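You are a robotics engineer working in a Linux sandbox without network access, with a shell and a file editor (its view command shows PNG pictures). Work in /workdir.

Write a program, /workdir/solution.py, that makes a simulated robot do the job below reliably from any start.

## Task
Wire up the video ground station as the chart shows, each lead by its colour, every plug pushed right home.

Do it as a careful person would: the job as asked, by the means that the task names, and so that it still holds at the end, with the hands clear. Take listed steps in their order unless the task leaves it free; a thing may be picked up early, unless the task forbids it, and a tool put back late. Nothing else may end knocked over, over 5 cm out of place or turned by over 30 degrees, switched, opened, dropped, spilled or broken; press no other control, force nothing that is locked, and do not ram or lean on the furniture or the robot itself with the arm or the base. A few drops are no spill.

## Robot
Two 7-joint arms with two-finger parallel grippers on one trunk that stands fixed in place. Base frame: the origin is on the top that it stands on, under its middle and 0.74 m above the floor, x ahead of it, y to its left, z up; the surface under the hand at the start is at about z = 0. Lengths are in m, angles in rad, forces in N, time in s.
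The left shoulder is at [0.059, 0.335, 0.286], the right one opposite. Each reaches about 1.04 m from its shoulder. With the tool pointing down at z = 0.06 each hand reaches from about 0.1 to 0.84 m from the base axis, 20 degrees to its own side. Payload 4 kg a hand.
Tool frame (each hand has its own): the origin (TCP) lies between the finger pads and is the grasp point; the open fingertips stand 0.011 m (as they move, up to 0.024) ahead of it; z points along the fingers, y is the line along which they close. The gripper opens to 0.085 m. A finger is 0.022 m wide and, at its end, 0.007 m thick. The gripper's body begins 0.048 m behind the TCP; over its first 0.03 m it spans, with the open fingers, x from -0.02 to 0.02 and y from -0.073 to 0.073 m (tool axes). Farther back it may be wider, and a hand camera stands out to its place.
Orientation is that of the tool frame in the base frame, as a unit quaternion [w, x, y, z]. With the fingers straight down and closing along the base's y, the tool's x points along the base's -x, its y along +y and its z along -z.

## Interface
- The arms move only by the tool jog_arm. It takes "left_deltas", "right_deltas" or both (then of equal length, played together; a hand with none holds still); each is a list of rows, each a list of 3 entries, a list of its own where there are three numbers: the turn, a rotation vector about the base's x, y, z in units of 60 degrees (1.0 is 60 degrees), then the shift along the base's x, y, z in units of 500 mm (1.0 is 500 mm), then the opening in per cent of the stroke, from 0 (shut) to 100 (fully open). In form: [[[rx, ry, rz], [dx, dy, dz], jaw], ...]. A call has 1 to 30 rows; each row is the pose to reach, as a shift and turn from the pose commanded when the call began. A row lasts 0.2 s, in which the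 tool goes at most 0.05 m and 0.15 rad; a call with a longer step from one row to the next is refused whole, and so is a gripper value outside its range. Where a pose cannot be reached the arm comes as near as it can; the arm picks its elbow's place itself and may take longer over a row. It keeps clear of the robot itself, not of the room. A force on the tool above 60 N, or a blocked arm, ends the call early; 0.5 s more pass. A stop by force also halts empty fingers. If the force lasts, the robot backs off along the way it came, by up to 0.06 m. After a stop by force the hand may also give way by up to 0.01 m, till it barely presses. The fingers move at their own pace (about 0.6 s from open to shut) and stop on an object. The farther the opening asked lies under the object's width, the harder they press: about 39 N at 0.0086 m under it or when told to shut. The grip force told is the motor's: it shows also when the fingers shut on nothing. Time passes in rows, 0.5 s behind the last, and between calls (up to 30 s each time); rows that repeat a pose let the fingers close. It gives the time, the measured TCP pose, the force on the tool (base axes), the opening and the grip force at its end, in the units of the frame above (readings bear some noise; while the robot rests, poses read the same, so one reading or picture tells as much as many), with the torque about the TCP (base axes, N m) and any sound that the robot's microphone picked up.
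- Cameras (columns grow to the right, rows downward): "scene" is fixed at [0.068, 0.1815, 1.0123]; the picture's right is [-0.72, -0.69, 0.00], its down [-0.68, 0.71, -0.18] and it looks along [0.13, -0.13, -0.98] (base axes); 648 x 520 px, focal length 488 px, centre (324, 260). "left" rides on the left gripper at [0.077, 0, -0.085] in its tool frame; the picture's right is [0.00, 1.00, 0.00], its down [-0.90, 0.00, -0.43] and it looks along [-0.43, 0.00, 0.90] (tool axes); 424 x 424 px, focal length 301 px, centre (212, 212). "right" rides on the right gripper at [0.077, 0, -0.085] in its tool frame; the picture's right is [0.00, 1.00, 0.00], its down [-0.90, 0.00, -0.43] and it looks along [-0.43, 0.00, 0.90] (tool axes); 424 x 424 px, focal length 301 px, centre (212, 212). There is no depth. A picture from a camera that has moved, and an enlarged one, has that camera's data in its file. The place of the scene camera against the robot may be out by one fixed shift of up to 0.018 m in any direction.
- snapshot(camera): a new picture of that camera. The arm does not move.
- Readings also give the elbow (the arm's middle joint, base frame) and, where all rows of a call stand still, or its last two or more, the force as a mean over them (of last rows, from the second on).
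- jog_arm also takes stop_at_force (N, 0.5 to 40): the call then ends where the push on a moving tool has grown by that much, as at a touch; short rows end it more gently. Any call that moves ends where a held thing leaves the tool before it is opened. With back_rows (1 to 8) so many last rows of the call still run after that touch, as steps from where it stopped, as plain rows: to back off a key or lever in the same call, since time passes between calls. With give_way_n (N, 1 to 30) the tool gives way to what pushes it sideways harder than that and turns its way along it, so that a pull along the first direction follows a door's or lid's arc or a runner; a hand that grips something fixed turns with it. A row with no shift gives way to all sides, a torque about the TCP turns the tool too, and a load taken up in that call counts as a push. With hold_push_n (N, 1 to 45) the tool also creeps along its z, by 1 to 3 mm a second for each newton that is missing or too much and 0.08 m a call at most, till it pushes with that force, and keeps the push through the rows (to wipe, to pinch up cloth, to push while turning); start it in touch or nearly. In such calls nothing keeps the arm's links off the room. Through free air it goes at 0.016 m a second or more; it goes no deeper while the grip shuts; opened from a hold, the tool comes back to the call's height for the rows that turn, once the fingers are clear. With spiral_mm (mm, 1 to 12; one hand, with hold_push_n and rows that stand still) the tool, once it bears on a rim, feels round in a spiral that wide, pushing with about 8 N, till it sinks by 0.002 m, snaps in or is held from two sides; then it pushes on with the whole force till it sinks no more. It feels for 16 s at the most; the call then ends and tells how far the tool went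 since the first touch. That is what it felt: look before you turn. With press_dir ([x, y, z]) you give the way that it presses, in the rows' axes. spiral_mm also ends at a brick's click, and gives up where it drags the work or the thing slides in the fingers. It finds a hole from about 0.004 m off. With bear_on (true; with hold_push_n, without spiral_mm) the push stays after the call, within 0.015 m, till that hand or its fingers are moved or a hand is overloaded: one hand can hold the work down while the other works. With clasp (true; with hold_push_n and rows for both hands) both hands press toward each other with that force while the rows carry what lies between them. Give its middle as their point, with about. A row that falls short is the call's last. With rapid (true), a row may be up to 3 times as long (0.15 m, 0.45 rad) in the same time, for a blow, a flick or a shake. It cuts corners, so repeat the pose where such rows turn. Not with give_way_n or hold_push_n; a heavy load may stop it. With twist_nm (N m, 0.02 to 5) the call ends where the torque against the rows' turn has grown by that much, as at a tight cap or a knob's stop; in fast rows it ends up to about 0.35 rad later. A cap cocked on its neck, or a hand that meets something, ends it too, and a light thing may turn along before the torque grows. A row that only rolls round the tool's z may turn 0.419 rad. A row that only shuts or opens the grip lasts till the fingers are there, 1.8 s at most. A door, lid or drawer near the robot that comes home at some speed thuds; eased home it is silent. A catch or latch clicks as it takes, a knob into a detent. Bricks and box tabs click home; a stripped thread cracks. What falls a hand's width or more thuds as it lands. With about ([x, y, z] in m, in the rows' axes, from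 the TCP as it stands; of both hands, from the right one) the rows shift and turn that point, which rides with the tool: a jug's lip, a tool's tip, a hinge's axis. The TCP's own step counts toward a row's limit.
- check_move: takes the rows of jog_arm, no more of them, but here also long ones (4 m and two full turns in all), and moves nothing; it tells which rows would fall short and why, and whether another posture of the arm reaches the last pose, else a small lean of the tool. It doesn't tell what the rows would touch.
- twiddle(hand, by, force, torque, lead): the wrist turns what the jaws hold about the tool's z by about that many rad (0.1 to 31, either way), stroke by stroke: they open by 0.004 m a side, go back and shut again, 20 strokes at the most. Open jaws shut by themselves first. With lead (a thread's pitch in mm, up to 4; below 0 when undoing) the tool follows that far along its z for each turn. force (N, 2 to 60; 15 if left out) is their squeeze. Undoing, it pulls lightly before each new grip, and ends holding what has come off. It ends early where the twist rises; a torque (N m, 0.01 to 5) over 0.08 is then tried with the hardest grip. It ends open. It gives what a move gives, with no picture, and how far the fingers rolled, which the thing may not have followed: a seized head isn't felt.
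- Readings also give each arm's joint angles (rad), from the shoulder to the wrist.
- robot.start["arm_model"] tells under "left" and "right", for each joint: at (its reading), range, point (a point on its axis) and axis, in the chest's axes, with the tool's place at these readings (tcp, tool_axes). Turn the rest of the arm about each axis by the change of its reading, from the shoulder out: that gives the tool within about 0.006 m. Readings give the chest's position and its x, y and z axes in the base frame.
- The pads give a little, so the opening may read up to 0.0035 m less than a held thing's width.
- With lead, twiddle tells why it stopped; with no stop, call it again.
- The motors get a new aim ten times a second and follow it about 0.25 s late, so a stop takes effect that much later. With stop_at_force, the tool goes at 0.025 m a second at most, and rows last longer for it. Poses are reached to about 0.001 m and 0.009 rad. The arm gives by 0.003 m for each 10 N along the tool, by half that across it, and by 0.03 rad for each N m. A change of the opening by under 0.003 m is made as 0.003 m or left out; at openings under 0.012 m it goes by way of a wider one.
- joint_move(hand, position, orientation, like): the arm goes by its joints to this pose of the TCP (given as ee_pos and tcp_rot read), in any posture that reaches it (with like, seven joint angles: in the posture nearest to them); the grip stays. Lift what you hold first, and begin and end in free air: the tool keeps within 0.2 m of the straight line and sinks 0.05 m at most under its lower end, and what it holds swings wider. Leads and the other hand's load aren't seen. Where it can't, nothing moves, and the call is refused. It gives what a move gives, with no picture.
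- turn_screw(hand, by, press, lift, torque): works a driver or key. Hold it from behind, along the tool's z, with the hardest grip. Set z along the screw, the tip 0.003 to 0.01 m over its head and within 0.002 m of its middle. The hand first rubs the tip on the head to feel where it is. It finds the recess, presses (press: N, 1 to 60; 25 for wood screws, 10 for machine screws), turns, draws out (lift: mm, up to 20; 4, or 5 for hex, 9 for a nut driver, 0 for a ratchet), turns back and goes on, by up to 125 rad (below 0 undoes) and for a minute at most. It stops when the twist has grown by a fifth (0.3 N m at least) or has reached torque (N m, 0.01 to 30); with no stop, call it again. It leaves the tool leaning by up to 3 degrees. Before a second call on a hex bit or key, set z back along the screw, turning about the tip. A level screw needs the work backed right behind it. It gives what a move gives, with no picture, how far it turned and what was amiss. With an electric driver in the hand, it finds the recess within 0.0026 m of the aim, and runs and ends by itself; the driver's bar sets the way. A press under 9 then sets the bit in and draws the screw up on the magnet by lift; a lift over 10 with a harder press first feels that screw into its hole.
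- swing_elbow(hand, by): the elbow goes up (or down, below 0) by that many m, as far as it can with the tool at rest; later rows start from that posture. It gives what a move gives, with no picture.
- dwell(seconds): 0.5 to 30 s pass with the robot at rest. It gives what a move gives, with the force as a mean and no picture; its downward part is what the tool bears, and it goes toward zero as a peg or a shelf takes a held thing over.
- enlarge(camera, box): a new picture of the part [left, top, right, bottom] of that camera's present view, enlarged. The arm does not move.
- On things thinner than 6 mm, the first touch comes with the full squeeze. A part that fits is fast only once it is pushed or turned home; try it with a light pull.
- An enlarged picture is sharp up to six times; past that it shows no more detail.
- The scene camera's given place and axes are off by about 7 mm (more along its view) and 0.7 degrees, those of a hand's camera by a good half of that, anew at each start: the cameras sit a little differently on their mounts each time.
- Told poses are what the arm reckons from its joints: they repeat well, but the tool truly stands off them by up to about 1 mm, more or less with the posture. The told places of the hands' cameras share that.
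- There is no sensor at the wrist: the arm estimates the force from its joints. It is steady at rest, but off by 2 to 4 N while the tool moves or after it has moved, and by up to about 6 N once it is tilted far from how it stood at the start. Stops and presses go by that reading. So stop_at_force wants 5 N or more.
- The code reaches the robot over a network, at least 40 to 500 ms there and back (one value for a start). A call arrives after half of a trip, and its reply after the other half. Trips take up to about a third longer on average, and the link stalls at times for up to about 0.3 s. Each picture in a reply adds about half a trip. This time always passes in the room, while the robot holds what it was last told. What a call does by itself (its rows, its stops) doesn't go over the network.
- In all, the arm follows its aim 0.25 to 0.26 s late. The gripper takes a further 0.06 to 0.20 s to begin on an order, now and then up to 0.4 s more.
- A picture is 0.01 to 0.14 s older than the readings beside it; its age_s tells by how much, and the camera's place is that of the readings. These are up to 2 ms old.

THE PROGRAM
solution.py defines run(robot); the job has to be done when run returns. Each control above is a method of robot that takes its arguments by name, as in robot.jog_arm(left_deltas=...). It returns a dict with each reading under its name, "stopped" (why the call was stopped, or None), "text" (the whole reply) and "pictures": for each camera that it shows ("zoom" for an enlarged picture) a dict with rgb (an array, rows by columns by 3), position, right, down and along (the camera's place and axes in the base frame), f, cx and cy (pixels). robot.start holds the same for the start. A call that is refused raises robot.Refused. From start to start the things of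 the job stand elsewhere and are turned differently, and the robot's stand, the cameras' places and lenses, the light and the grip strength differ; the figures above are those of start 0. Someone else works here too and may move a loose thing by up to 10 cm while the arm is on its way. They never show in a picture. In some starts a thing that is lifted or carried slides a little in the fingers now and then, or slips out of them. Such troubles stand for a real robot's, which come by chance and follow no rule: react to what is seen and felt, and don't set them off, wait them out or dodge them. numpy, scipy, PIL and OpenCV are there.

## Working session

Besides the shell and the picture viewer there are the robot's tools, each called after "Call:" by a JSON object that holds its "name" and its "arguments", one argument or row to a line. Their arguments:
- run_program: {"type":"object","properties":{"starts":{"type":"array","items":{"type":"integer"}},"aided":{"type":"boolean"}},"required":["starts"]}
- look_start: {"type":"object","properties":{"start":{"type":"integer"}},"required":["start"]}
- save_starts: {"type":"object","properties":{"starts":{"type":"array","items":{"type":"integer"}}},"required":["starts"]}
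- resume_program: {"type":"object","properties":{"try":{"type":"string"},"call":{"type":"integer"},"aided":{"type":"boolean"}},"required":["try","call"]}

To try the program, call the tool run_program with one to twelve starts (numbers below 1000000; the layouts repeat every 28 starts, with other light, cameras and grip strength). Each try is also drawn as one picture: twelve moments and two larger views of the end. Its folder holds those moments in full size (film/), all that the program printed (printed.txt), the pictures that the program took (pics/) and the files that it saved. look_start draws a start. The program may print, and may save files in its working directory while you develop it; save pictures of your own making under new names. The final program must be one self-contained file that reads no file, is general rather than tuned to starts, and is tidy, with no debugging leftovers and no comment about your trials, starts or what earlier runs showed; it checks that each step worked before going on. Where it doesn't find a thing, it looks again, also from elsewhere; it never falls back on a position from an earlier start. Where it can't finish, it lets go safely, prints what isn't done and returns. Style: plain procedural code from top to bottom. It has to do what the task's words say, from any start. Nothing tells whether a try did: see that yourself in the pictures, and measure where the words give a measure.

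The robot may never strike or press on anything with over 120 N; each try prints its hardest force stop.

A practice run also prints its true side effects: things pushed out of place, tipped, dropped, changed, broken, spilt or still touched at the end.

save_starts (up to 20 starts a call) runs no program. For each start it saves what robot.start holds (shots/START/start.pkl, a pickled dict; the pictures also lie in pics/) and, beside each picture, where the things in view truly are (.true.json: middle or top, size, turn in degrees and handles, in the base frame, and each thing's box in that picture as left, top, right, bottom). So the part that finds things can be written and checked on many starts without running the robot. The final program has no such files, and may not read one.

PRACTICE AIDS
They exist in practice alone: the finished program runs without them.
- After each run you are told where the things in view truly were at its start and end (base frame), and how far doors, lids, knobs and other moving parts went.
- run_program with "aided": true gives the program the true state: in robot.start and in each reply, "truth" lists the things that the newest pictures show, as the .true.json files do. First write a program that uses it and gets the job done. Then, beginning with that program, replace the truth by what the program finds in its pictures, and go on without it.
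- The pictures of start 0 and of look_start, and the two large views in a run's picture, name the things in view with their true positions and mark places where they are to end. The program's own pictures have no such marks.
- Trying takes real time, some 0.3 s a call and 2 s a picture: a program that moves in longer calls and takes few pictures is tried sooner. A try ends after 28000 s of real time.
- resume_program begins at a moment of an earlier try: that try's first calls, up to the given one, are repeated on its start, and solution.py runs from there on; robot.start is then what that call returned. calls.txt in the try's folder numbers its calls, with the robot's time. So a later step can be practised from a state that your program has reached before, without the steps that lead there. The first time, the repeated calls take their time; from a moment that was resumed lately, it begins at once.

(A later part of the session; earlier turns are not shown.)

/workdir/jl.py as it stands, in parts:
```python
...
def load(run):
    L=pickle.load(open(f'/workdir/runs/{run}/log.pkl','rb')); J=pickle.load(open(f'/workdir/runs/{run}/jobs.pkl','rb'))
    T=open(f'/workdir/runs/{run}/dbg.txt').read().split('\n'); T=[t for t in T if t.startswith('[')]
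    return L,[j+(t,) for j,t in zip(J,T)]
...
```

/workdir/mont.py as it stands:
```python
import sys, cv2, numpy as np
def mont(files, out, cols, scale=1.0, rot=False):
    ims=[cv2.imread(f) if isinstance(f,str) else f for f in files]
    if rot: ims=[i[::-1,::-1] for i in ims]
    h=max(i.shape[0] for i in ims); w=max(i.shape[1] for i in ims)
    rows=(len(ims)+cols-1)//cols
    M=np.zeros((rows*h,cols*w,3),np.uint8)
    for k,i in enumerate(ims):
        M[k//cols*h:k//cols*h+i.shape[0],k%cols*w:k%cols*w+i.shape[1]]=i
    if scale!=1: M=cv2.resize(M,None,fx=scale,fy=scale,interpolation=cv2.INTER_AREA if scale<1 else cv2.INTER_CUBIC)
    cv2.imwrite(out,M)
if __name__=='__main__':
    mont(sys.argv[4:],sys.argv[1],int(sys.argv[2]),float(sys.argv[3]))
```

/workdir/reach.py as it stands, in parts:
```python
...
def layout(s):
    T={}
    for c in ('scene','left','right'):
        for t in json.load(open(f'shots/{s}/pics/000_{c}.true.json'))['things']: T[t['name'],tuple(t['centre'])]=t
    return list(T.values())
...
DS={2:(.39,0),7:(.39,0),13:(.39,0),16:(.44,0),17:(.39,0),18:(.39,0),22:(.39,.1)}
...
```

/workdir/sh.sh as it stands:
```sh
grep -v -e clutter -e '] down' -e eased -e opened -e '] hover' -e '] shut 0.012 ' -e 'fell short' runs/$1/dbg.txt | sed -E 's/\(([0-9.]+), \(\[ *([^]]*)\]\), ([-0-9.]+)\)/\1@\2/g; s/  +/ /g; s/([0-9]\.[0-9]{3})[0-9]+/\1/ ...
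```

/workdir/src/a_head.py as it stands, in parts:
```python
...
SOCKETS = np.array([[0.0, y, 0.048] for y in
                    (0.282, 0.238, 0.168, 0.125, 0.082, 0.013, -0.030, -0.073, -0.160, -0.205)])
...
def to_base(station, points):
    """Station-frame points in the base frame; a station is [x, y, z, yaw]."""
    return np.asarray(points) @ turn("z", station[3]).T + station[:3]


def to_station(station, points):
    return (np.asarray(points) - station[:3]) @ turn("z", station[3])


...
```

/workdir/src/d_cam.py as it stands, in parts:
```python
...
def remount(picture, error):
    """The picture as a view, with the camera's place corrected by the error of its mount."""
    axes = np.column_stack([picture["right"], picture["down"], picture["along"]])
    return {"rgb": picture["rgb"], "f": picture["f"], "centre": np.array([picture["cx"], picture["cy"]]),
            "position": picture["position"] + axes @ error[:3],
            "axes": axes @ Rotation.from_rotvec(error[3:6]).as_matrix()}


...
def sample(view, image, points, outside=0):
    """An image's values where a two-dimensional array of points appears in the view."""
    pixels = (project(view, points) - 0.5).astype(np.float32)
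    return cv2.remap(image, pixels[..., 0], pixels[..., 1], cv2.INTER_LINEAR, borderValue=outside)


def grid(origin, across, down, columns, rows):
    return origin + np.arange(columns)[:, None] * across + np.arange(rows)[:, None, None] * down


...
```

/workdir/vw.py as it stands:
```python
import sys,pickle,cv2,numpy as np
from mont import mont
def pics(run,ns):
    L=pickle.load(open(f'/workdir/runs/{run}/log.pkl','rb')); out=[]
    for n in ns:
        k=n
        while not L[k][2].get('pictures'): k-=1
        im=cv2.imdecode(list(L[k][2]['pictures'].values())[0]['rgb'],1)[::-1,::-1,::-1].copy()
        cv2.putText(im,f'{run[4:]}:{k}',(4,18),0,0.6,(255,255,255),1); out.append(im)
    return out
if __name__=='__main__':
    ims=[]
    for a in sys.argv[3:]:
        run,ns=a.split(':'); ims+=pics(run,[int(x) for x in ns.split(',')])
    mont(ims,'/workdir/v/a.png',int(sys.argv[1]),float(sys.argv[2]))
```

```bash
cd /workdir && bash sh.sh 013_start0 | grep -v -e search; echo; bash sh.sh 013_start4 | grep -v -e search
```

```text
[45] measure orange left 0.96 (([ 0.306, -0.006, 0.005]), ([-5.335, 0.244])) ERR [-0.4 0. -0.8] yaw -0.3 pitch 0.2 (tilt 90)
[46] plug_in orange 7 40 ('left', (0.2, -0.004, 0.001), -0.093, 0.0)
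[53] line_up 0.88 [0.526 0.32 0.586] 2.4 0.72 [-0.286 -0.001] ERR [-0.4 0. -1.2] yaw -0.1 pitch 0.1 (tilt 90)
[55] push -1.2 snap [-26.7 5.3 3. ] 0.012
[80] measure orange left 0.84 (([ 0.313, -0.067, 0.006]), ([17.469, -1.322])) ERR [-0.2 -0.3 -0.5] yaw 0.5 pitch -1.3 (tilt 90)
[81] plug_in orange 9 20 ('left', (0.58, -0.008, 0.001), 0.304, 0.0)
[88] line_up 0.75 [0.302 0.25 0.779] 1.9 0.3 [-0. -0.] ERR [-0.8 -0.7 0. ] yaw -0.4 pitch 0.4 (tilt 92)
[90] push -0.2 snap [-21.8 6.1 4.6] 0.012
[104] measure white left 0.98 (([0.312, 0.326, 0.005]), ([-33.012, 0.345])) ERR [-0.2 1.1 -0.6] yaw -0.0 pitch 0.3 (tilt 90)
[108] plug_in white 6 40 ('right', (0.08, -0.004, 0.001), -0.576, 0.0)
[116] line_up 0.68 [ 0.202 -0.34 0.173] 1.3 0.77 [-0.301 -0.007] ERR [ 0.7 0.1 -1.2] yaw -0.0 pitch -0.2 (tilt 92)
[118] push -1.1 snap [-25.4 1.4 6.3] 0.012
[130] measure white right 0.98 (([0.242, 0.191, 0.005]), ([86.061, 0.017])) ERR [-0.5 -0.6 -0.8] yaw 0.1 pitch 0.0 (tilt 90)
[133] plug_in white 4 40 ('left', (0.42, -0.004, 0.001), 1.502, 0.25)
[140] line_up 0.76 [-0.181 0.416 -0.312] 0.0 0.73 [-0.056 -0.269] ERR [ 0.6 -0.5 -0.5] yaw -0.2 pitch -0.0 (tilt 90)
[144] push -1.6 snap [-3.3 0.2 0.1] 0.012
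[156] measure red left 0.97 (([ 0.316, -0.139, 0.005]), ([-3.881, -0.145])) ERR [-0.4 -0.2 -0.6] yaw 0.1 pitch -0.1 (tilt 90)
[159] plug_in red 0 40 ('right', (0.08, -0.004, 0.001), -0.067, 0.0)
[169] line_up 0.77 [-0.291 -0.237 -0.249] 5.6 0.76 [-0.006 0.001] ERR [ 1.5 -0.2 -0.7] yaw -0.2 pitch 0.1 (tilt 90)
[172] push -0.1 snap [-23.9 -8.7 6.3] 0.012
[184] measure red right 0.97 (([ 0.325, -0.142, 0.006]), ([-82.655, -0.278])) ERR [ 0.2 0.5 -0.2] yaw 0.3 pitch -0.3 (tilt 90)
[186] plug_in red 5 40 ('right', (0.42, -0.004, 0.001), -1.442, 0.0)
[194] line_up 0.88 [ 0.66 -0.361 1.077] 2.1 0.77 [-0.612 0.6 ] ERR [-0.5 -0.5 -0.5] yaw -0.2 pitch -0.2 (tilt 90)
[197] push -0.4 snap [-1.6 0.5 -0.4] 0.012
[209] measure green right 0.98 (([0.226, 0.064, 0.006]), ([80.742, 0.146])) ERR [ 0.1 -0.8 -0.2] yaw -0.3 pitch 0.1 (tilt 90)
[213] plug_in green 8 10 ('left', (0.42, -0.004, 0.004), 1.409, 0.0)
[220] line_up 0.74 [0.158 0.451 0.253] -0.4 0.92 [-0.016 0.299] ERR [ 0. -0.4 -0.1] yaw -0.8 pitch -0.0 (tilt 90)
[224] push -1.3 snap [-24. 6.9 7.1] 0.012
[236] measure green left 0.97 (([0.233, 0.113, 0.005]), ([72.845, 0.195])) ERR [ 0.4 0.2 -1. ] yaw -0.2 pitch 0.2 (tilt 90)
[236] plug_in green 3 0 False
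[236] shift green [-0.198 0.089 0. ] 0 False
[241] drag green [-0.198 0.089 0. ] 136 ('right', ([ 0.192, 0.046, 0.026, 0.671, -0.35 , 0. ]), 0.402)
[245] shut 0.002 [ 0.318 -0.541 0.353 -1.71 0.793 -6.306] [-2.6 -0.5 -1. ]
[258] measure green right 0.97 (([0.176, 0.105, 0.006]), ([88.807, 0.129])) ERR [ 0. -0.8 -0.2] yaw -0.2 pitch 0.1 (tilt 90)
[259] plug_in green 3 40 ('right', (0.42, -0.004, 0.001), 1.549, 0.0)
[266] line_up 0.72 [ 0.314 -0.352 0.522] -0.8 0.94 [-0.591 0.602] ERR [ 0.7 -0.6 0.1] yaw -0.6 pitch 0.3 (tilt 90)
[270] push -0.9 snap [-23. -6.7 4.4] 0.012
[299] measure yellow left 0.95 (([ 0.356, -0.24 , 0.006]), ([-7.883, 0.053])) ERR [ 0. -0.5 -0.2] yaw 0.1 pitch 0.1 (tilt 90)
[299] plug_in yellow 1 40 False
[306] measure yellow left 0.95 (([ 0.348, -0.29 , 0.005]), ([-8.995, -0.251])) ERR [ 0.5 0.1 -0.5] yaw 0.0 pitch -0.3 (tilt 90)
[308] plug_in yellow 2 40 ('left', (0.2, -0.004, 0.001), -0.156, 0.25)
[316] line_up 0.9 [-0.118 0.898 -0.141] 2.7 0.96 [ 0.219 -0.358] ERR [ 0.1 -0.8 -1.1] yaw -0.5 pitch -0.0 (tilt 90)
[318] push -0.3 snap [-2.8 0.3 0.6] 0.012
[343] measure yellow left 0.88 (([ 0.246, -0.118, 0.01 ]), ([-90.734, -4.596])) ERR [ 0.1 -0.8 -0.1] yaw 0.3 pitch -4.6 (tilt 85)
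[346] plug_in yellow 1 10 ('right', (0.42, -0.004, 0.004), -1.583, 0.0)
 # 352 jog_arm pop | 
[353] line_up 0.84 [ 0.46 -0.346 0.716] 0.1 0.91 [-0.308 0.9 ] ERR [-0.1 -0.4 -0.5] yaw -0.3 pitch 0.0 (tilt 91)
[355] push 0.1 snap [-19.9 -6.9 6.6] 0.012
[361] check 0 0.94 0.5 -0.4 ERR [ 0. 0.3 -1. ] yaw -0.4 pitch -0.2 (tilt 88)
[362] check 1 0.96 0.4 -0.0 ERR [-0.4 0.2 -0. ] yaw -0.1 pitch -0.0 (tilt 90)
[363] check 2 0.9 -0.6 0.6 ERR [ 0.5 0.2 -0. ] yaw 0.5 pitch 0.2 (tilt 90)
[365] check 3 0.97 -0.0 0.0 ERR [-0.1 -0.3 -0.1] yaw -0.0 pitch -0.1 (tilt 90)
[366] check 4 0.81 -0.2 -0.0 ERR [ 0.5 -0.5 -0.1] yaw -0.1 pitch 0.0 (tilt 90)
[367] check 5 0.98 0.1 0.2 ERR [ 0.2 -0.3 -0. ] yaw 0.2 pitch -0.1 (tilt 91)
[368] check 6 0.75 -0.0 0.3 ERR [ 0.2 -0.2 -0. ] yaw 0.2 pitch -0.0 (tilt 91)
[370] check 7 0.98 1.4 -3.6 ERR [ 0.7 0.4 -0. ] yaw -0.6 pitch -0.2 (tilt 89)
[371] check 8 0.99 -0.2 -1.1 ERR [ 0.7 0.5 -0.1] yaw -0.2 pitch -0.1 (tilt 90)
[372] check 9 0.62 6.4 -3.1 ERR [ -3.4 -45.6 0.1] yaw -2.2 pitch -0.0 (tilt 90)
[382] shut 0.0 [-0.175 0.829 -0.817 -2.893 -0.888 0.832] [-2.4 0.7 2.9]
[383] push -8.4 None [-10.4 3.1 1.7] 0.0
[389] check 0 0.95 -0.1 -0.5 ERR [ 0.3 0.1 -1. ] yaw -0.6 pitch -0.2 (tilt 88)
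[390] check 1 0.97 -0.1 0.0 ERR [-0.3 0.1 -0. ] yaw -0.0 pitch -0.1 (tilt 90)
[391] check 2 0.96 -0.1 -0.1 ERR [-0.4 -0.2 0. ] yaw -0.2 pitch -0.4 (tilt 90)
[393] check 3 0.98 -0.1 0.0 ERR [-0.4 0. -0. ] yaw -0.1 pitch -0.1 (tilt 90)
[394] check 4 0.8 -0.1 -0.0 ERR [-0. -0.1 -0. ] yaw -0.1 pitch -0.0 (tilt 90)
[395] check 5 0.98 0.1 0.1 ERR [-0.4 0.1 -0. ] yaw 0.1 pitch -0.1 (tilt 91)
[396] check 6 0.75 0.1 0.2 ERR [-0.4 0.2 -0. ] yaw 0.1 pitch -0.1 (tilt 91)
[398] check 7 1.0 1.4 -3.6 ERR [ 0.2 -0.1 -0. ] yaw -0.7 pitch -0.2 (tilt 89)
[399] check 8 0.99 -0.1 -1.2 ERR [ 0. 0.3 -0.1] yaw -0.3 pitch -0.1 (tilt 90)
[400] check 9 0.64 6.1 -1.9 ERR [ -4.7 -45.7 -3.1] yaw -1.0 pitch 0.1 (tilt 90)
[406] shut 0.0 [-0.347 -0.292 -0.422 -3.862 -2.824 -7.001] [-0.7 -0.9 3.4]
[407] push -8.3 None [-11.5 3. 3.2] 0.0
[413] check 0 0.95 -0.1 -0.5 ERR [ 0.3 0.1 -1. ] yaw -0.6 pitch -0.2 (tilt 88)
[414] check 1 1.0 -0.1 0.1 ERR [-0.3 0.1 -0. ] yaw 0.0 pitch -0.0 (tilt 90)
[415] check 2 0.95 0.1 0.0 ERR [-0.6 -0. -0. ] yaw -0.1 pitch -0.3 (tilt 90)
[417] check 3 0.96 -0.3 0.0 ERR [-0.3 -0.2 -0. ] yaw -0.1 pitch -0.1 (tilt 90)
[418] check 4 0.81 -0.4 -0.0 ERR [ 0.2 -0.2 -0. ] yaw -0.1 pitch 0.0 (tilt 90)
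[419] check 5 0.97 -0.0 0.1 ERR [-0.2 -0.1 -0. ] yaw -0.0 pitch -0.1 (tilt 91)
[420] check 6 0.77 -0.1 0.2 ERR [-0.2 -0. -0. ] yaw 0.1 pitch -0.0 (tilt 91)
[422] check 7 1.0 1.1 -3.6 ERR [ 0.4 0.2 -0. ] yaw -0.7 pitch -0.2 (tilt 89)
[423] check 8 0.97 -0.4 -1.2 ERR [ 0.3 0.4 -0.1] yaw -0.3 pitch -0.1 (tilt 90)
[424] check 9 0.62 -1.8 -3.9 ERR [ 4.9 -45.4 1.4] yaw -3.0 pitch -0.0 (tilt 90)

[34] measure orange left 0.97 (([ 0.316, -0.011, 0.006]), ([43.857, -2.329])) ERR [ 1.2 0.1 -0.1] yaw -0.1 pitch -2.3 (tilt 88)
[35] plug_in orange 9 40 ('left', (0.42, -0.004, 0.001), 0.765, 0.0)
[42] line_up 0.79 [0.424 0.709 0.726] 3.5 0.77 [-0.024 0.301] ERR [ 1.3 0.5 -1.2] yaw 0.2 pitch -0.2 (tilt 91)
[44] push -1.8 snap [-18.4 7.3 6.2] 0.012
[56] measure orange left 0.97 (([0.286, 0.013, 0.006]), ([63.196, -0.95 ])) ERR [ 0.4 -0.5 0.1] yaw 0.2 pitch -0.9 (tilt 89)
[57] plug_in orange 7 40 ('left', (0.2, -0.004, 0.001), 1.102, 0.0)
[66] line_up 0.87 [0.271 0.243 0.306] 1.7 0.78 [-0.013 0.004] ERR [ 0.5 0.2 -0.7] yaw -0.7 pitch -0.2 (tilt 90)
[68] push -1.0 snap [-23.1 6.1 6.5] 0.012
[82] measure white left 0.99 (([0.308, 0.347, 0.006]), ([24.062, -0.238])) ERR [0.8 0.4 0.5] yaw 0.1 pitch -0.2 (tilt 90)
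[86] plug_in white 6 40 ('right', (0.2, -0.004, 0.001), 0.419, 0.0)
[96] line_up 0.75 [ 0.013 -0.44 0.013] -1.1 0.79 [-0.008 -0.301] ERR [-1.4 0.2 0.6] yaw 0.1 pitch -0.2 (tilt 90)
[98] push 0.7 snap [-2.4 -0.4 1.3] 0.012
[110] measure white right 0.97 (([0.217, 0.191, 0.007]), ([96.969, -4.509])) ERR [-0.8 0.7 -0. ] yaw -0.0 pitch -4.5 (tilt 86)
[111] plug_in white 4 30 ('right', (0.2, -0.004, 0.004), 1.692, 0.5)
[121] line_up 0.69 [0.625 0.115 0.746] -0.7 0.77 [ 0.266 -0.144] ERR [-1.1 -0.4 -0.3] yaw -0.1 pitch 0.0 (tilt 90)
[123] push 0.1 snap [-24.3 -5.7 9.1] 0.012
[138] measure red left 0.9 (([ 0.357, -0.064, 0.006]), ([ 7.092, -0.424])) ERR [ 0.7 0.8 -0. ] yaw 0.1 pitch -0.4 (tilt 90)
[138] plug_in red 0 0 False
[144] measure red left 0.97 (([ 0.36 , -0.113, 0.006]), ([ 4.002, -0.229])) ERR [0.6 0.6 0.1] yaw 0.0 pitch -0.2 (tilt 90)
[144] plug_in red 5 40 False
[144] shift red [-0.081 0.002 0. ] 0 False
[144] shift red [-0.162 -0.067 0. ] 84 False
[146] drag red [-0.081 0.002 0. ] 0 False
[149] drag red [-0.162 -0.067 0. ] 96 ('left', ([ 0.31 , -0.119, 0.024, 0.57 , 0. , 0. ]), -0.188)
[153] shut 0.002 [ 0.812 0.172 0.5 2.151 -7.452 -4.065] [0. 0. 0.2]
[166] measure red left 0.91 (([ 0.357, -0.064, 0.006]), ([ 7.066, -0.531])) ERR [ 0.7 0.9 -0.2] yaw 0.1 pitch -0.5 (tilt 90)
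[166] plug_in red 0 0 False
[172] measure red left 0.97 (([ 0.224, -0.066, 0.007]), ([-23.832, -2.089])) ERR [-0. 0.6 0.6] yaw 0.2 pitch -2.1 (tilt 88)
[173] plug_in red 5 20 ('left', (0.2, -0.004, 0.001), -0.415, 0.0)
[180] line_up 0.88 [0.318 0.473 0.356] 2.4 0.76 [0. 0.] ERR [ 0.1 -0. 0.2] yaw -0.0 pitch -0.0 (tilt 91)
[184] push 0.5 snap [-1.5 0. 0.1] 0.012
[196] measure red left 0.92 (([ 0.355, -0.063, 0.006]), ([0.701, 0.573])) ERR [ 0.4 0.8 -0.2] yaw -0.3 pitch 0.6 (tilt 90)
[196] plug_in red 0 0 False
[196] shift red [-0.147 -0.055 0. ] 0 False
[199] drag red [-0.147 -0.055 0. ] 72 ('left', ([ 0.224, -0.008, 0.024, -0.038, 0. , 0. ]), 0.712)
[203] shut 0.002 [ 0.458 -0.457 0.6 -0.23 6.036 -1.885] [-0.3 -0.2 3.7]
[216] measure red left 0.82 (([ 0.323, -0.044, 0.005]), ([21.812, 0.004])) ERR [ 0.5 0.6 -0.6] yaw -0.2 pitch 0.0 (tilt 90)
[216] plug_in red 0 0 False
[216] shift red [-0.105 0.014 0. ] 0 False
[219] drag red [-0.105 0.014 0. ] 120 ('left', ([ 0.257, -0.054, 0.024, -0.419, 0. , 0. ]), -0.030)
[223] shut 0.002 [ 0.403 -0.568 0.8 2.147 0.829 -3.915] [0.3 0.7 0.8]
[236] measure red left 0.95 (([ 0.269, -0.011, 0.007]), ([-56.099, 1.024])) ERR [-0.7 0.3 0.9] yaw -0.1 pitch 1.0 (tilt 90)
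[236] plug_in red 0 0 False
[236] shift red [-0.177 0.002 0. ] 0 False
[239] drag red [-0.177 0.002 0. ] 100 ('left', ([ 0.215, 0.06 , 0.024, -0.479, 0. , 0. ]), 0.352)
[245] shut 0.002 [ 0.182 -0.418 0.3 0.785 0.522 6.3 ] [-0.1 -0.9 0.5]
[258] measure red left 0.86 (([ 0.265, -0.015, 0.006]), ([-19.055, -0.438])) ERR [ 0.7 0.6 -0.1] yaw -0.1 pitch -0.4 (tilt 90)
[258] plug_in red 0 0 False
[258] shift red [-0.18 -0.037 0. ] 0 False
[261] drag red [-0.18 -0.037 0. ] 156 ('left', ([0.217, 0.003, 0.024, 2.459, 0. , 0. ]), -0.188)
[265] shut 0.002 [ 0.529 -0.118 0.4 -0.782 -0.544 -4.44 ] [ 0.2 -0.9 0.5]
[278] measure green left 0.98 (([0.266, 0.133, 0.006]), ([ 7.371, -0.313])) ERR [ 1.2 1.1 -0.1] yaw 0.4 pitch -0.3 (tilt 90)
[282] plug_in green 8 40 ('right', (0.42, -0.004, 0.001), 0.128, -0.5)
[290] line_up 0.76 [-0.324 -0.758 -0.636] 0.1 0.88 [-0.659 -0.686] ERR [-0.3 0.4 0.2] yaw -0.0 pitch -0.3 (tilt 90)
[292] push 0.0 snap [-2.9 -2.1 1.7] 0.012
[304] measure green right 0.97 (([0.259, 0.169, 0.006]), ([72.823, 0.037])) ERR [-0.7 0.3 -0.2] yaw -0.2 pitch 0.0 (tilt 90)
[305] plug_in green 3 40 ('right', (0.2, -0.004, 0.001), 1.271, 0.0)
[313] line_up 0.74 [ 0.585 -0.365 0.704] -1.5 0.95 [-0. 0.] ERR [-0.9 0.8 -1. ] yaw 0.2 pitch 0.1 (tilt 90)
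[317] push -0.7 snap [-23.8 -8. 10.2] 0.012
[329] measure yellow right 0.77 (([ 0.33 , -0.162, 0.006]), ([-3.577, 0.594])) ERR [-0.1 -0.5 -0.4] yaw 0.4 pitch 0.6 (tilt 90)
[329] plug_in yellow 1 0 False
[335] measure yellow right 0.83 (([ 0.314, -0.212, 0.006]), ([-9.59 , -0.057])) ERR [-0. -0.6 -0.2] yaw 0.4 pitch -0.1 (tilt 90)
[335] plug_in yellow 2 0 False
[335] shift yellow [-0.084 -0.127 0. ] 0 False
[335] shift yellow [-0.084 -0.127 0. ] 0 False
[341] drag yellow [-0.084 -0.127 0. ] 76 ('left', ([ 0.18 , -0.16 , 0.024, 1.088, 0. , 0. ]), 0.501)
[345] shut 0.002 [-0.189 -0.082 0.8 3.556 1.038 1.709] [-0.3 0.2 0.4]
[371] measure yellow left 0.97 (([ 0.272, -0.12 , 0.008]), ([-72.389, -9.876])) ERR [-1.1 0.8 -0.2] yaw 0.6 pitch -9.9 (tilt 80)
[374] plug_in yellow 1 40 ('right', (0.2, -0.004, 0.001), -1.263, 0.0)
 # 382 jog_arm pop, pop | 
[384] line_up 0.86 [-0.504 -0.692 -0.619] -0.3 0.96 [ 0.007 -0.002] ERR [-0.6 -0.2 1. ] yaw 0.1 pitch 0.1 (tilt 90)
[386] push -0.0 snap [-21.9 -9.8 6.3] 0.012
[392] check 1 0.99 -0.1 0.0 ERR [ 0.2 -0.4 0. ] yaw 0.0 pitch -0.0 (tilt 90)
[394] check 3 0.98 0.0 0.0 ERR [ 0.1 -0.2 0. ] yaw 0.0 pitch -0.2 (tilt 90)
[395] check 4 0.8 0.4 -3.4 ERR [-0.7 -0.4 -0.1] yaw -0.4 pitch 0.6 (tilt 89)
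[396] check 5 0.97 0.3 -0.7 ERR [-0.6 0.1 0. ] yaw 0.3 pitch -0.1 (tilt 91)
[397] check 6 0.79 -0.0 -2.7 ERR [-0.4 -0.4 0. ] yaw 0.3 pitch -0.1 (tilt 90)
[399] check 7 0.57 -1.0 -1.8 ERR [ 2. -41.9 12.1] yaw 1.2 pitch -0.2 (tilt 90)
[400] check 8 0.84 0.5 -0.9 ERR [-0.3 0.2 -0.1] yaw 0.1 pitch -0.2 (tilt 90)
[401] check 9 0.65 -1.1 0.2 ERR [ 1. -44.7 -5.4] yaw 1.3 pitch -0.1 (tilt 90)
[409] measure yellow right 0.63 (([ 0.212, -0.024, 0.008]), ([-105.771, 4.07 ])) ERR [-0.5 -0.7 -0.5] yaw -0.8 pitch 4.1 (tilt 89)
[409] plug_in yellow 2 0 False
[410] shift yellow [-0.102 0.047 0. ] 20 ('right', (0.0, 0.01, 0.001, 0.0))
[430] measure yellow right 0.57 (([0.287, 0.033, 0.01 ]), ([-19.235, -10.515])) ERR [ 0.4 0.1 -0.2] yaw 5.8 pitch -10.5 (tilt 82)
[436] measure yellow right 0.58 (([0.344, 0.242, 0.011]), ([-169.206, -2.09 ])) ERR [ 36.9 -12.3 -35.3] yaw -169.2 pitch -2.1 (tilt 90)
[442] measure yellow right 0.51 (([0.306, 0.239, 0.006]), ([18.839, 11.599])) ERR [-72.8 28.3 -23.1] yaw 18.8 pitch 11.6 (tilt 90)
[448] measure yellow right 0.49 (([0.238, 0.06 , 0.014]), ([146.225, -4.835])) ERR [ 43.6 -31.7 19.9] yaw 144.2 pitch -4.8 (tilt 90)
[450] drag yellow [-0.093 0.074 0. ] 40 False
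[450] TROUBLE yellow no hand can get at the yellow lead
[458] measure yellow right 0.59 (([0.287, 0.033, 0.01 ]), ([-19.151, -9.354])) ERR [ 0.5 -0.1 -0.3] yaw 5.8 pitch -9.4 (tilt 82)
[464] measure yellow right 0.56 (([0.345, 0.242, 0.006]), ([-168.463, 5.275])) ERR [ 29.7 -15.6 -42.8] yaw -168.5 pitch 5.3 (tilt 90)
[470] measure yellow right 0.49 (([0.305, 0.239, 0.004]), ([19.319, 4.77 ])) ERR [-69.8 28.8 -34.7] yaw 19.3 pitch 4.8 (tilt 90)
[476] measure yellow right 0.51 (([0.238, 0.06 , 0.015]), ([146.312, -3.55 ])) ERR [ 43.3 -34.5 14.6] yaw 144.3 pitch -3.6 (tilt 90)
[479] drag yellow [-0.093 0.074 0. ] 40 ('right', ([ 0.226, 0.079, 0.026, -1.043, 0.35 , 0. ]), 3.289)
[485] shut 0.003 [ 0.021 0.006 0.353 5.471 -0.569 0.316] [ 0. -1.5 1.2]
[498] measure yellow right 0.7 (([0.319, 0.071, 0.012]), ([-27.368, -15.944])) ERR [ 0.2 -0.5 0.4] yaw 9.6 pitch -15.9 (tilt 74)
[499] plug_in yellow 2 40 ('right', (0.58, -0.004, 0.001), -0.477, 0.0)
[501] TROUBLE yellow the plug is no longer where it was
[510] measure red right 0.96 (([0.244, 0.051, 0.006]), ([39.977, -0.207])) ERR [-0.9 0.2 -0.2] yaw -0.0 pitch -0.2 (tilt 90)
[511] plug_in red 0 40 ('right', (0.2, -0.004, 0.001), 0.697, 0.0)
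[518] line_up 0.86 [-0.098 -0.901 -0.128] 1.3 0.8 [-0.001 -0.303] ERR [-1.2 0.2 0.5] yaw 0.0 pitch -0.1 (tilt 91)
[521] push 0.4 snap [-20.4 -9.2 8.5] 0.012
[533] measure yellow right 0.79 (([0.319, 0.072, 0.011]), ([-30.486, -17.342])) ERR [-0.4 -0.9 -0.8] yaw 6.5 pitch -17.3 (tilt 75)
[534] plug_in yellow 2 40 ('right', (0.58, -0.004, 0.001), -0.532, 0.0)
[542] line_up 0.68 [-0.019 -0.427 -0.057] 1.3 0.8 [-0.309 -0.9 ] ERR [ 0.7 -0.1 0.8] yaw -0.3 pitch 0.1 (tilt 87)
[546] push 12.9 None [ 2. -1.4 3.3] 0.012
[550] push -0.9 snap [-22.1 -8.3 7.9] 0.012
[557] check 0 0.95 0.2 -0.3 ERR [-0.6 -0.4 -0. ] yaw -0.3 pitch -0.1 (tilt 90)
[558] check 1 1.0 0.1 -0.1 ERR [-0. -0.2 0. ] yaw -0.1 pitch -0.0 (tilt 90)
[559] check 2 0.96 0.0 0.3 ERR [ 0.1 -0.2 0. ] yaw 0.3 pitch -0.2 (tilt 89)
[561] check 3 0.98 0.2 0.1 ERR [-0.1 -0.3 0. ] yaw 0.1 pitch -0.1 (tilt 91)
[562] check 4 0.79 0.7 -2.5 ERR [-1.1 -0.5 -0.1] yaw -0.5 pitch 0.4 (tilt 90)
[563] check 5 0.92 0.5 -1.4 ERR [-0.9 -0.2 0. ] yaw -0.4 pitch -0.0 (tilt 91)
[564] check 6 0.78 0.4 -1.3 ERR [-0.8 0.4 1. ] yaw -0.3 pitch -0.0 (tilt 92)
[566] check 7 0.56 -1.4 -1.2 ERR [ 2. -44.3 -0.6] yaw -0.2 pitch 0.1 (tilt 92)
[567] check 8 0.85 1.7 -0.6 ERR [-0.6 0.2 0. ] yaw 0.4 pitch -0.0 (tilt 90)
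[568] check 9 0.53 -1.5 2.5 ERR [ 0.7 -44.4 -0. ] yaw 3.5 pitch 0.1 (tilt 90)
```

```bash
cd /workdir && python vw.py 4 1.0 013_start0:335,341,342,343,353,359,372,371 && echo ok
```

```text
ok
```

View /workdir/v/a.png

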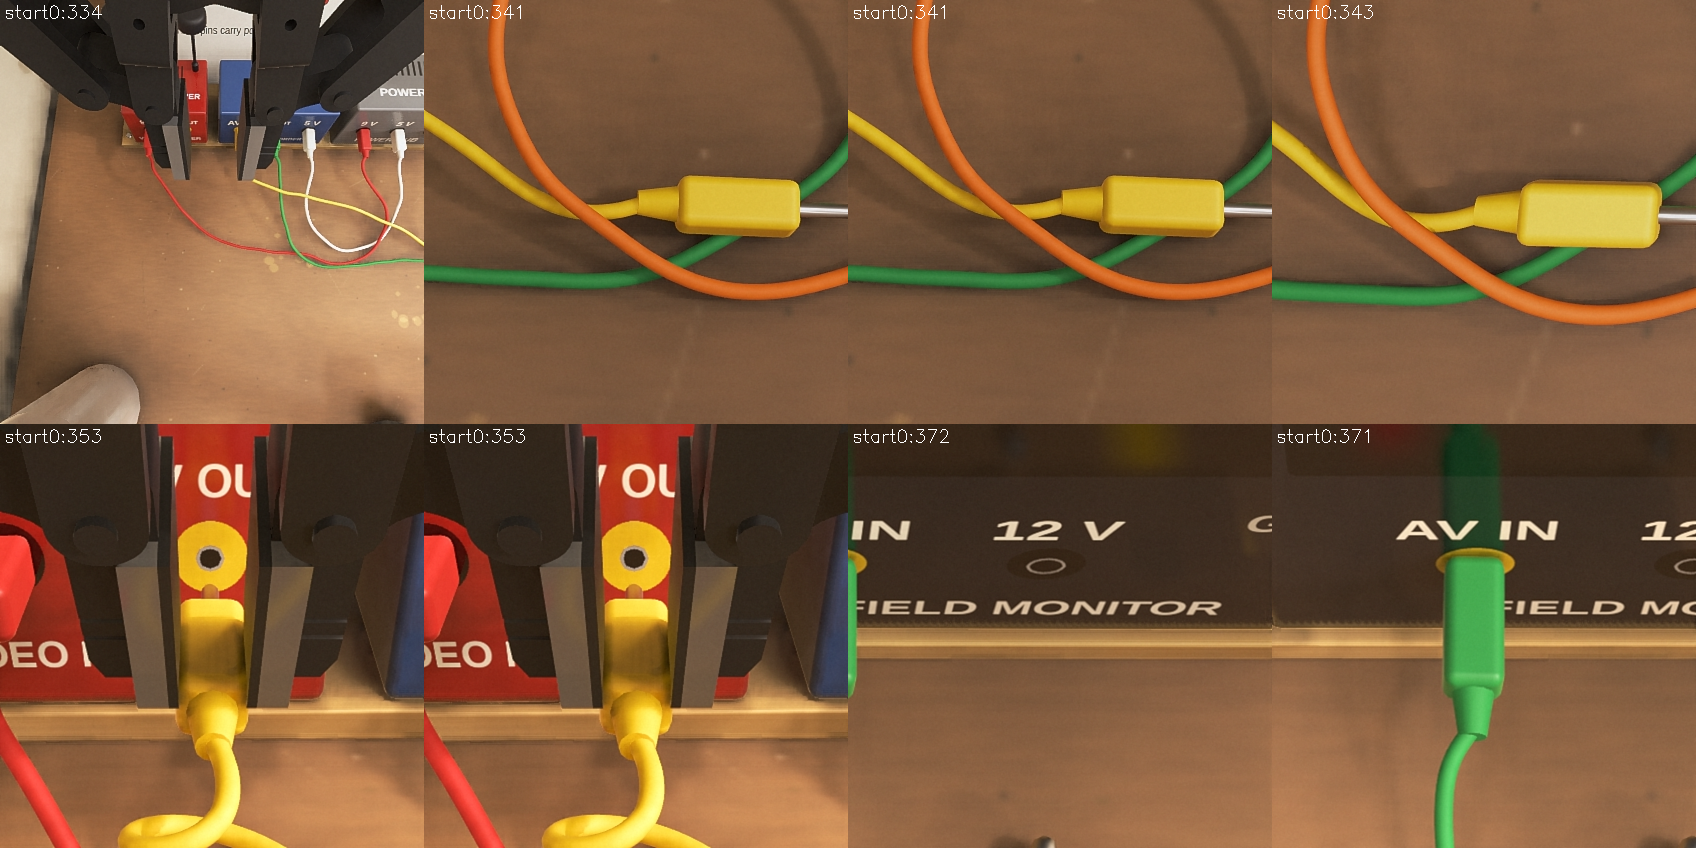

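```bash
cd /workdir && cat sim0.py | head -40; cat reach.py | head -50; ls shots/0 shots/0/pics; python - <<'E'
import json
t=json.load(open('/workdir/shots/0/pics/000_scene.true.json'))
print(json.dumps(t)[:2500])
E
```

```text
import pickle,numpy as np,time,types,sys
src=''.join(open(f'/workdir/src/{n}.py').read() for n in ('a_head','b_plan','c_move','d_cam','e_plug','f_find','g_act'))+'\ndef dbg(*a,**k): pass\n'
exec(src)
class R: pass
r=R(); r.start=pickle.load(open('/workdir/shots/0/start.pkl','rb'))
job=new_job(r)
np.set_printoptions(precision=3,suppress=True,linewidth=160)
if __name__=='__main__':
  for h in HANDS:
    print(h,forward(job,h,home_posture(job,h)[None])[0],forward(job,h,PARKED[None])[0],forward(job,h,job['joints'][h][None])[0])
  for s in range(28):
    r.start=pickle.load(open(f'/workdir/shots/{s}/start.pkl','rb')); job=new_job(r)
    for st in ([0.34,0.0,0,0],):
        job['station']=np.array(st,float)
        now=job['joints']['left']; g=PARKED.copy(); g[6]=np.round(now[6]/2.8)*2.8
        print(s,swing_strain(job,'left',now,g[None]).round(2),end=' ')
  job['station']=np.array([0.36, 0.1, 0.0, 0.0]); job['hand']='right'; job['joints']['left']=PARKED
  for y in (0.1,-0.05,0.2):
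    t=time.time(); paths = [[aim(np.array([0.41, y, 0.05]), 0.44, 0.45, 0.0, tilt)] for tilt in (0.3, 0.2, 0.1)]
    print(np.array(paths)[:,0],plan(job,paths,[0,.3,.6]),time.time()-t)
  for st in ([0.39,0,0,0],[0.34,0.05,0,0],[0.44,0.1,0,0]):
   station=job['station']=np.array(st,float)
   for hand in HANDS:
    side = 1 if hand == "left" else -1
    for y, yaw, distance in ((0.15, 0.0, 0.24), (0.05, 0.65, 0.27), (0.05, -0.6, 0.27), (-0.1, 0.0, 0.26)):
        options = list(itertools.product((0.35, 0.2, 0.05), (0.0, -0.06 * side, -0.12 * side)))
        paths = [[aim(to_base(station, [0, y + aside, 0.048]), distance, 0.42, station[3] + yaw, tilt)] for tilt, aside in options]
        f=plan(job,paths,[2 * (0.35 - tilt) + 4 * abs(aside) for tilt, aside in options], [hand])
        print(st,hand,y,yaw,f and (options[f[0]],paths[f[0]][0][:3],f[2]))
from sim0 import *
import json,sim0
from multiprocessing import Pool
def layout(s):
    T={}
    for c in ('scene','left','right'):
        for t in json.load(open(f'shots/{s}/pics/000_{c}.true.json'))['things']: T[t['name'],tuple(t['centre'])]=t
    return list(T.values())
def tplug(t):
    yaw=np.radians(t['yaw']+90); p=plug_at(t['centre'],yaw)
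    return on_plug(p,[-0.0025*('video' in t['name']),0,0]),p[1]
DS={2:(.39,0),7:(.39,0),13:(.39,0),16:(.44,0),17:(.39,0),18:(.39,0),22:(.39,.1)}
class Got(Exception): pass
def bp(job,paths,costs,hands=HANDS):
    f=plan(job,paths,costs,hands)
    if f is None: return None
    raise Got(f[1][0]+'%d'%round(np.degrees(paths[f[0]][2][4]))+'~'*int(abs(paths[f[0]][-1][5])*4+.1))
sim0.begin_path=bp; NO=np.zeros((0,3))
def one(s):
    r.start=pickle.load(open(f'shots/{s}/start.pkl','rb')); job=new_job(r); T=layout(s)
    ch=[t for t in T if 'chart' in t['name']]
    if not ch: return f'{s} nochart'
    job['station']=np.array([*DS.get(s,(ch[0]['centre'][0]-0.196,ch[0]['centre'][1]-0.06)),0,0]); job['joints']={h:HOME for h in HANDS}
    out=f'{s:2d} {job["station"][:2].round(2)} '; t0=time.time()
    for col in ('white','green','orange','red','yellow'):
        P=sorted([tplug(t) for t in T if 'plug' in t['name'] and col in t['name']],key=lambda p:-p[0][1])
        for p,i in zip(P,WIRING[col]):
            try:
                plug_in(job,col,p,NO,i)
                try: shift_plug(job,col,p,NO,np.array([-0.14,0.05,0])); res='XXXX'
                except Got as g: res='S'+str(g)
            except Got as g: res=str(g)
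            out+=res.ljust(6)
        out+='      '*(2-len(P))+'| '
    return out+'%.0fs'%(time.time()-t0)
if __name__=='__main__':
    with Pool(2) as P:
        for o in P.imap(one,range(0,28,2)): print(o,flush=True)
shots/0:
pics
start.pkl

shots/0/pics:
000_left.json
000_left.png
000_left.true.json
000_right.json
000_right.png
000_right.true.json
000_scene.json
000_scene.png
000_scene.true.json
{"time_s": 0.0, "things": [{"name": "white power lead", "centre": [0.249, 0.396, 0.003], "corners": [[0.294, 0.337, 0.006], [0.321, 0.379, 0.006], [0.221, 0.44, 0.002], [0.196, 0.39, 0.002]], "top_z": 0.006, "box": [162, 325, 207, 391]}, {"name": "white power plug", "centre": [0.339, 0.367, 0.006], "size": [0.012, 0.012, 0.046], "yaw": -123.0, "tilt": 90, "foot_top_z": [0.0, 0.012], "box": [159, 308, 168, 331]}, {"name": "white power plug", "centre": [0.312, 0.325, 0.006], "size": [0.012, 0.012, 0.046], "yaw": -123.0, "tilt": 90, "foot_top_z": [0.0, 0.012], "box": [184, 303, 193, 325]}, {"name": "green video lead", "centre": [0.114, 0.078, 0.003], "corners": [[0.107, -0.008, 0.002], [0.206, 0.106, 0.006], [0.182, 0.159, 0.006], [0.039, 0.122, 0.002]], "top_z": 0.006, "box": [293, 257, 378, 341]}, {"name": "green video plug", "centre": [0.201, 0.173, 0.006], "size": [0.012, 0.012, 0.051], "yaw": -54.0, "tilt": 90, "foot_top_z": [0.0, 0.012], "box": [268, 296, 293, 303]}, {"name": "green video plug", "centre": [0.225, 0.121, 0.006], "size": [0.012, 0.012, 0.051], "yaw": -52.0, "tilt": 90, "foot_top_z": [0.0, 0.012], "box": [278, 270, 303, 277]}, {"name": "orange power lead", "centre": [0.203, -0.017, 0.004], "corners": [[0.277, -0.052, 0.006], [0.285, -0.004, 0.006], [0.155, 0.016, 0.004], [0.151, -0.047, 0.006]], "top_z": 0.007, "box": [314, 199, 374, 263]}, {"name": "orange power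 plug", "centre": [0.306, -0.006, 0.006], "size": [0.012, 0.012, 0.046], "yaw": -95.0, "tilt": 90, "foot_top_z": [0.0, 0.012], "box": [299, 196, 315, 213]}, {"name": "orange power plug", "centre": [0.298, -0.056, 0.006], "size": [0.012, 0.012, 0.046], "yaw": -101.0, "tilt": 90, "foot_top_z": [0.0, 0.012], "box": [319, 181, 333, 200]}, {"name": "red power lead", "centre": [0.194, -0.149, 0.002], "corners": [[0.177, -0.225, 0.002], [0.295, -0.138, 0.006], [0.179, -0.067, 0.002], [0.124, -0.185, 0.002]], "top_z": 0.006, "box": [355, 154, 432, 232]}, {"name": "red power plug", "centre": [0.316, -0.139, 0.006], "size": [0.012, 0.012, 0.046], "yaw": -94.0, "tilt": 90, "foot_top_z": [0.0, 0.012], "box": [340, 150, 356, 167]}, {"name": "red power plug", "centre": [0.307, -0.188, 0.006], "size": [0.012, 0.012, 0.046], "yaw": -100.0, "tilt": 90, "foot_top_z": [0.0, 0.012], "box": [360, 137, 374, 155]}, {"name": "yellow video lead", "centre": [0.262, -0.251, 0.003], "corners": [[0.327, -0.286, 0.006], [0.335, -0.237, 0.006], [0.221, -0.219, 0.002], [0.217, -0.276, 0.002]], "top_z": 0.006, "bo
```

```bash
cd /workdir && cat mont.py; cat > top.py <<'E'
from sim0 import *
from mont import mont
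import json
from reach import layout,DS
ims=[]
for s in map(int,sys.argv[1:]):
    st=pickle.load(open(f'shots/{s}/start.pkl','rb')); T=layout(s)
    ch=[t for t in T if 'chart' in t['name']]
    S=np.array([*DS.get(s,(ch[0]['centre'][0]-0.196,ch[0]['centre'][1]-0.06) if ch else (0.39,0.05)),0,0])
    P=grid(np.array([0.03,0.45,0.003]),np.array([0,-0.0015,0]),np.array([-0.0015,0,0]),560,270)
    im=np.zeros((270,560,3),np.uint8)
    for c in ('scene','left','right'):
        v=remount(st['pictures'][c],np.zeros(6)); a=sample(v,v['rgb'],to_base(S,P))
        ok=a.max(2)>50; im[ok]=a[ok]
    im=np.ascontiguousarray(im)
    for y in SOCKETS[:,1]: cv2.circle(im,(int((0.45-y)/0.0015),20),3,(255,0,255),-1)
    for t in T:
        if 'plug' in t['name']:
            p=to_station(S,t['centre']); cv2.circle(im,(int((0.45-p[1])/0.0015),int((0.03-p[0])/0.0015)),4,(0,255,255),1)
    cv2.putText(im,f'{s} {S[:2].round(2)}',(4,260),0,0.6,(255,255,255),1); ims.append(im)
mont(ims,'/workdir/v/a.png',3,1.0)
E
python top.py 0 1 3 4 5 7 8 10 13 17 24 26
```

```text
import sys, cv2, numpy as np
def mont(files, out, cols, scale=1.0, rot=False):
    ims=[cv2.imread(f) if isinstance(f,str) else f for f in files]
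    if rot: ims=[i[::-1,::-1] for i in ims]
    h=max(i.shape[0] for i in ims); w=max(i.shape[1] for i in ims)
    rows=(len(ims)+cols-1)//cols
    M=np.zeros((rows*h,cols*w,3),np.uint8)
    for k,i in enumerate(ims):
        M[k//cols*h:k//cols*h+i.shape[0],k%cols*w:k%cols*w+i.shape[1]]=i
    if scale!=1: M=cv2.resize(M,None,fx=scale,fy=scale,interpolation=cv2.INTER_AREA if scale<1 else cv2.INTER_CUBIC)
    cv2.imwrite(out,M)
if __name__=='__main__':
    mont(sys.argv[4:],sys.argv[1],int(sys.argv[2]),float(sys.argv[3]))
```

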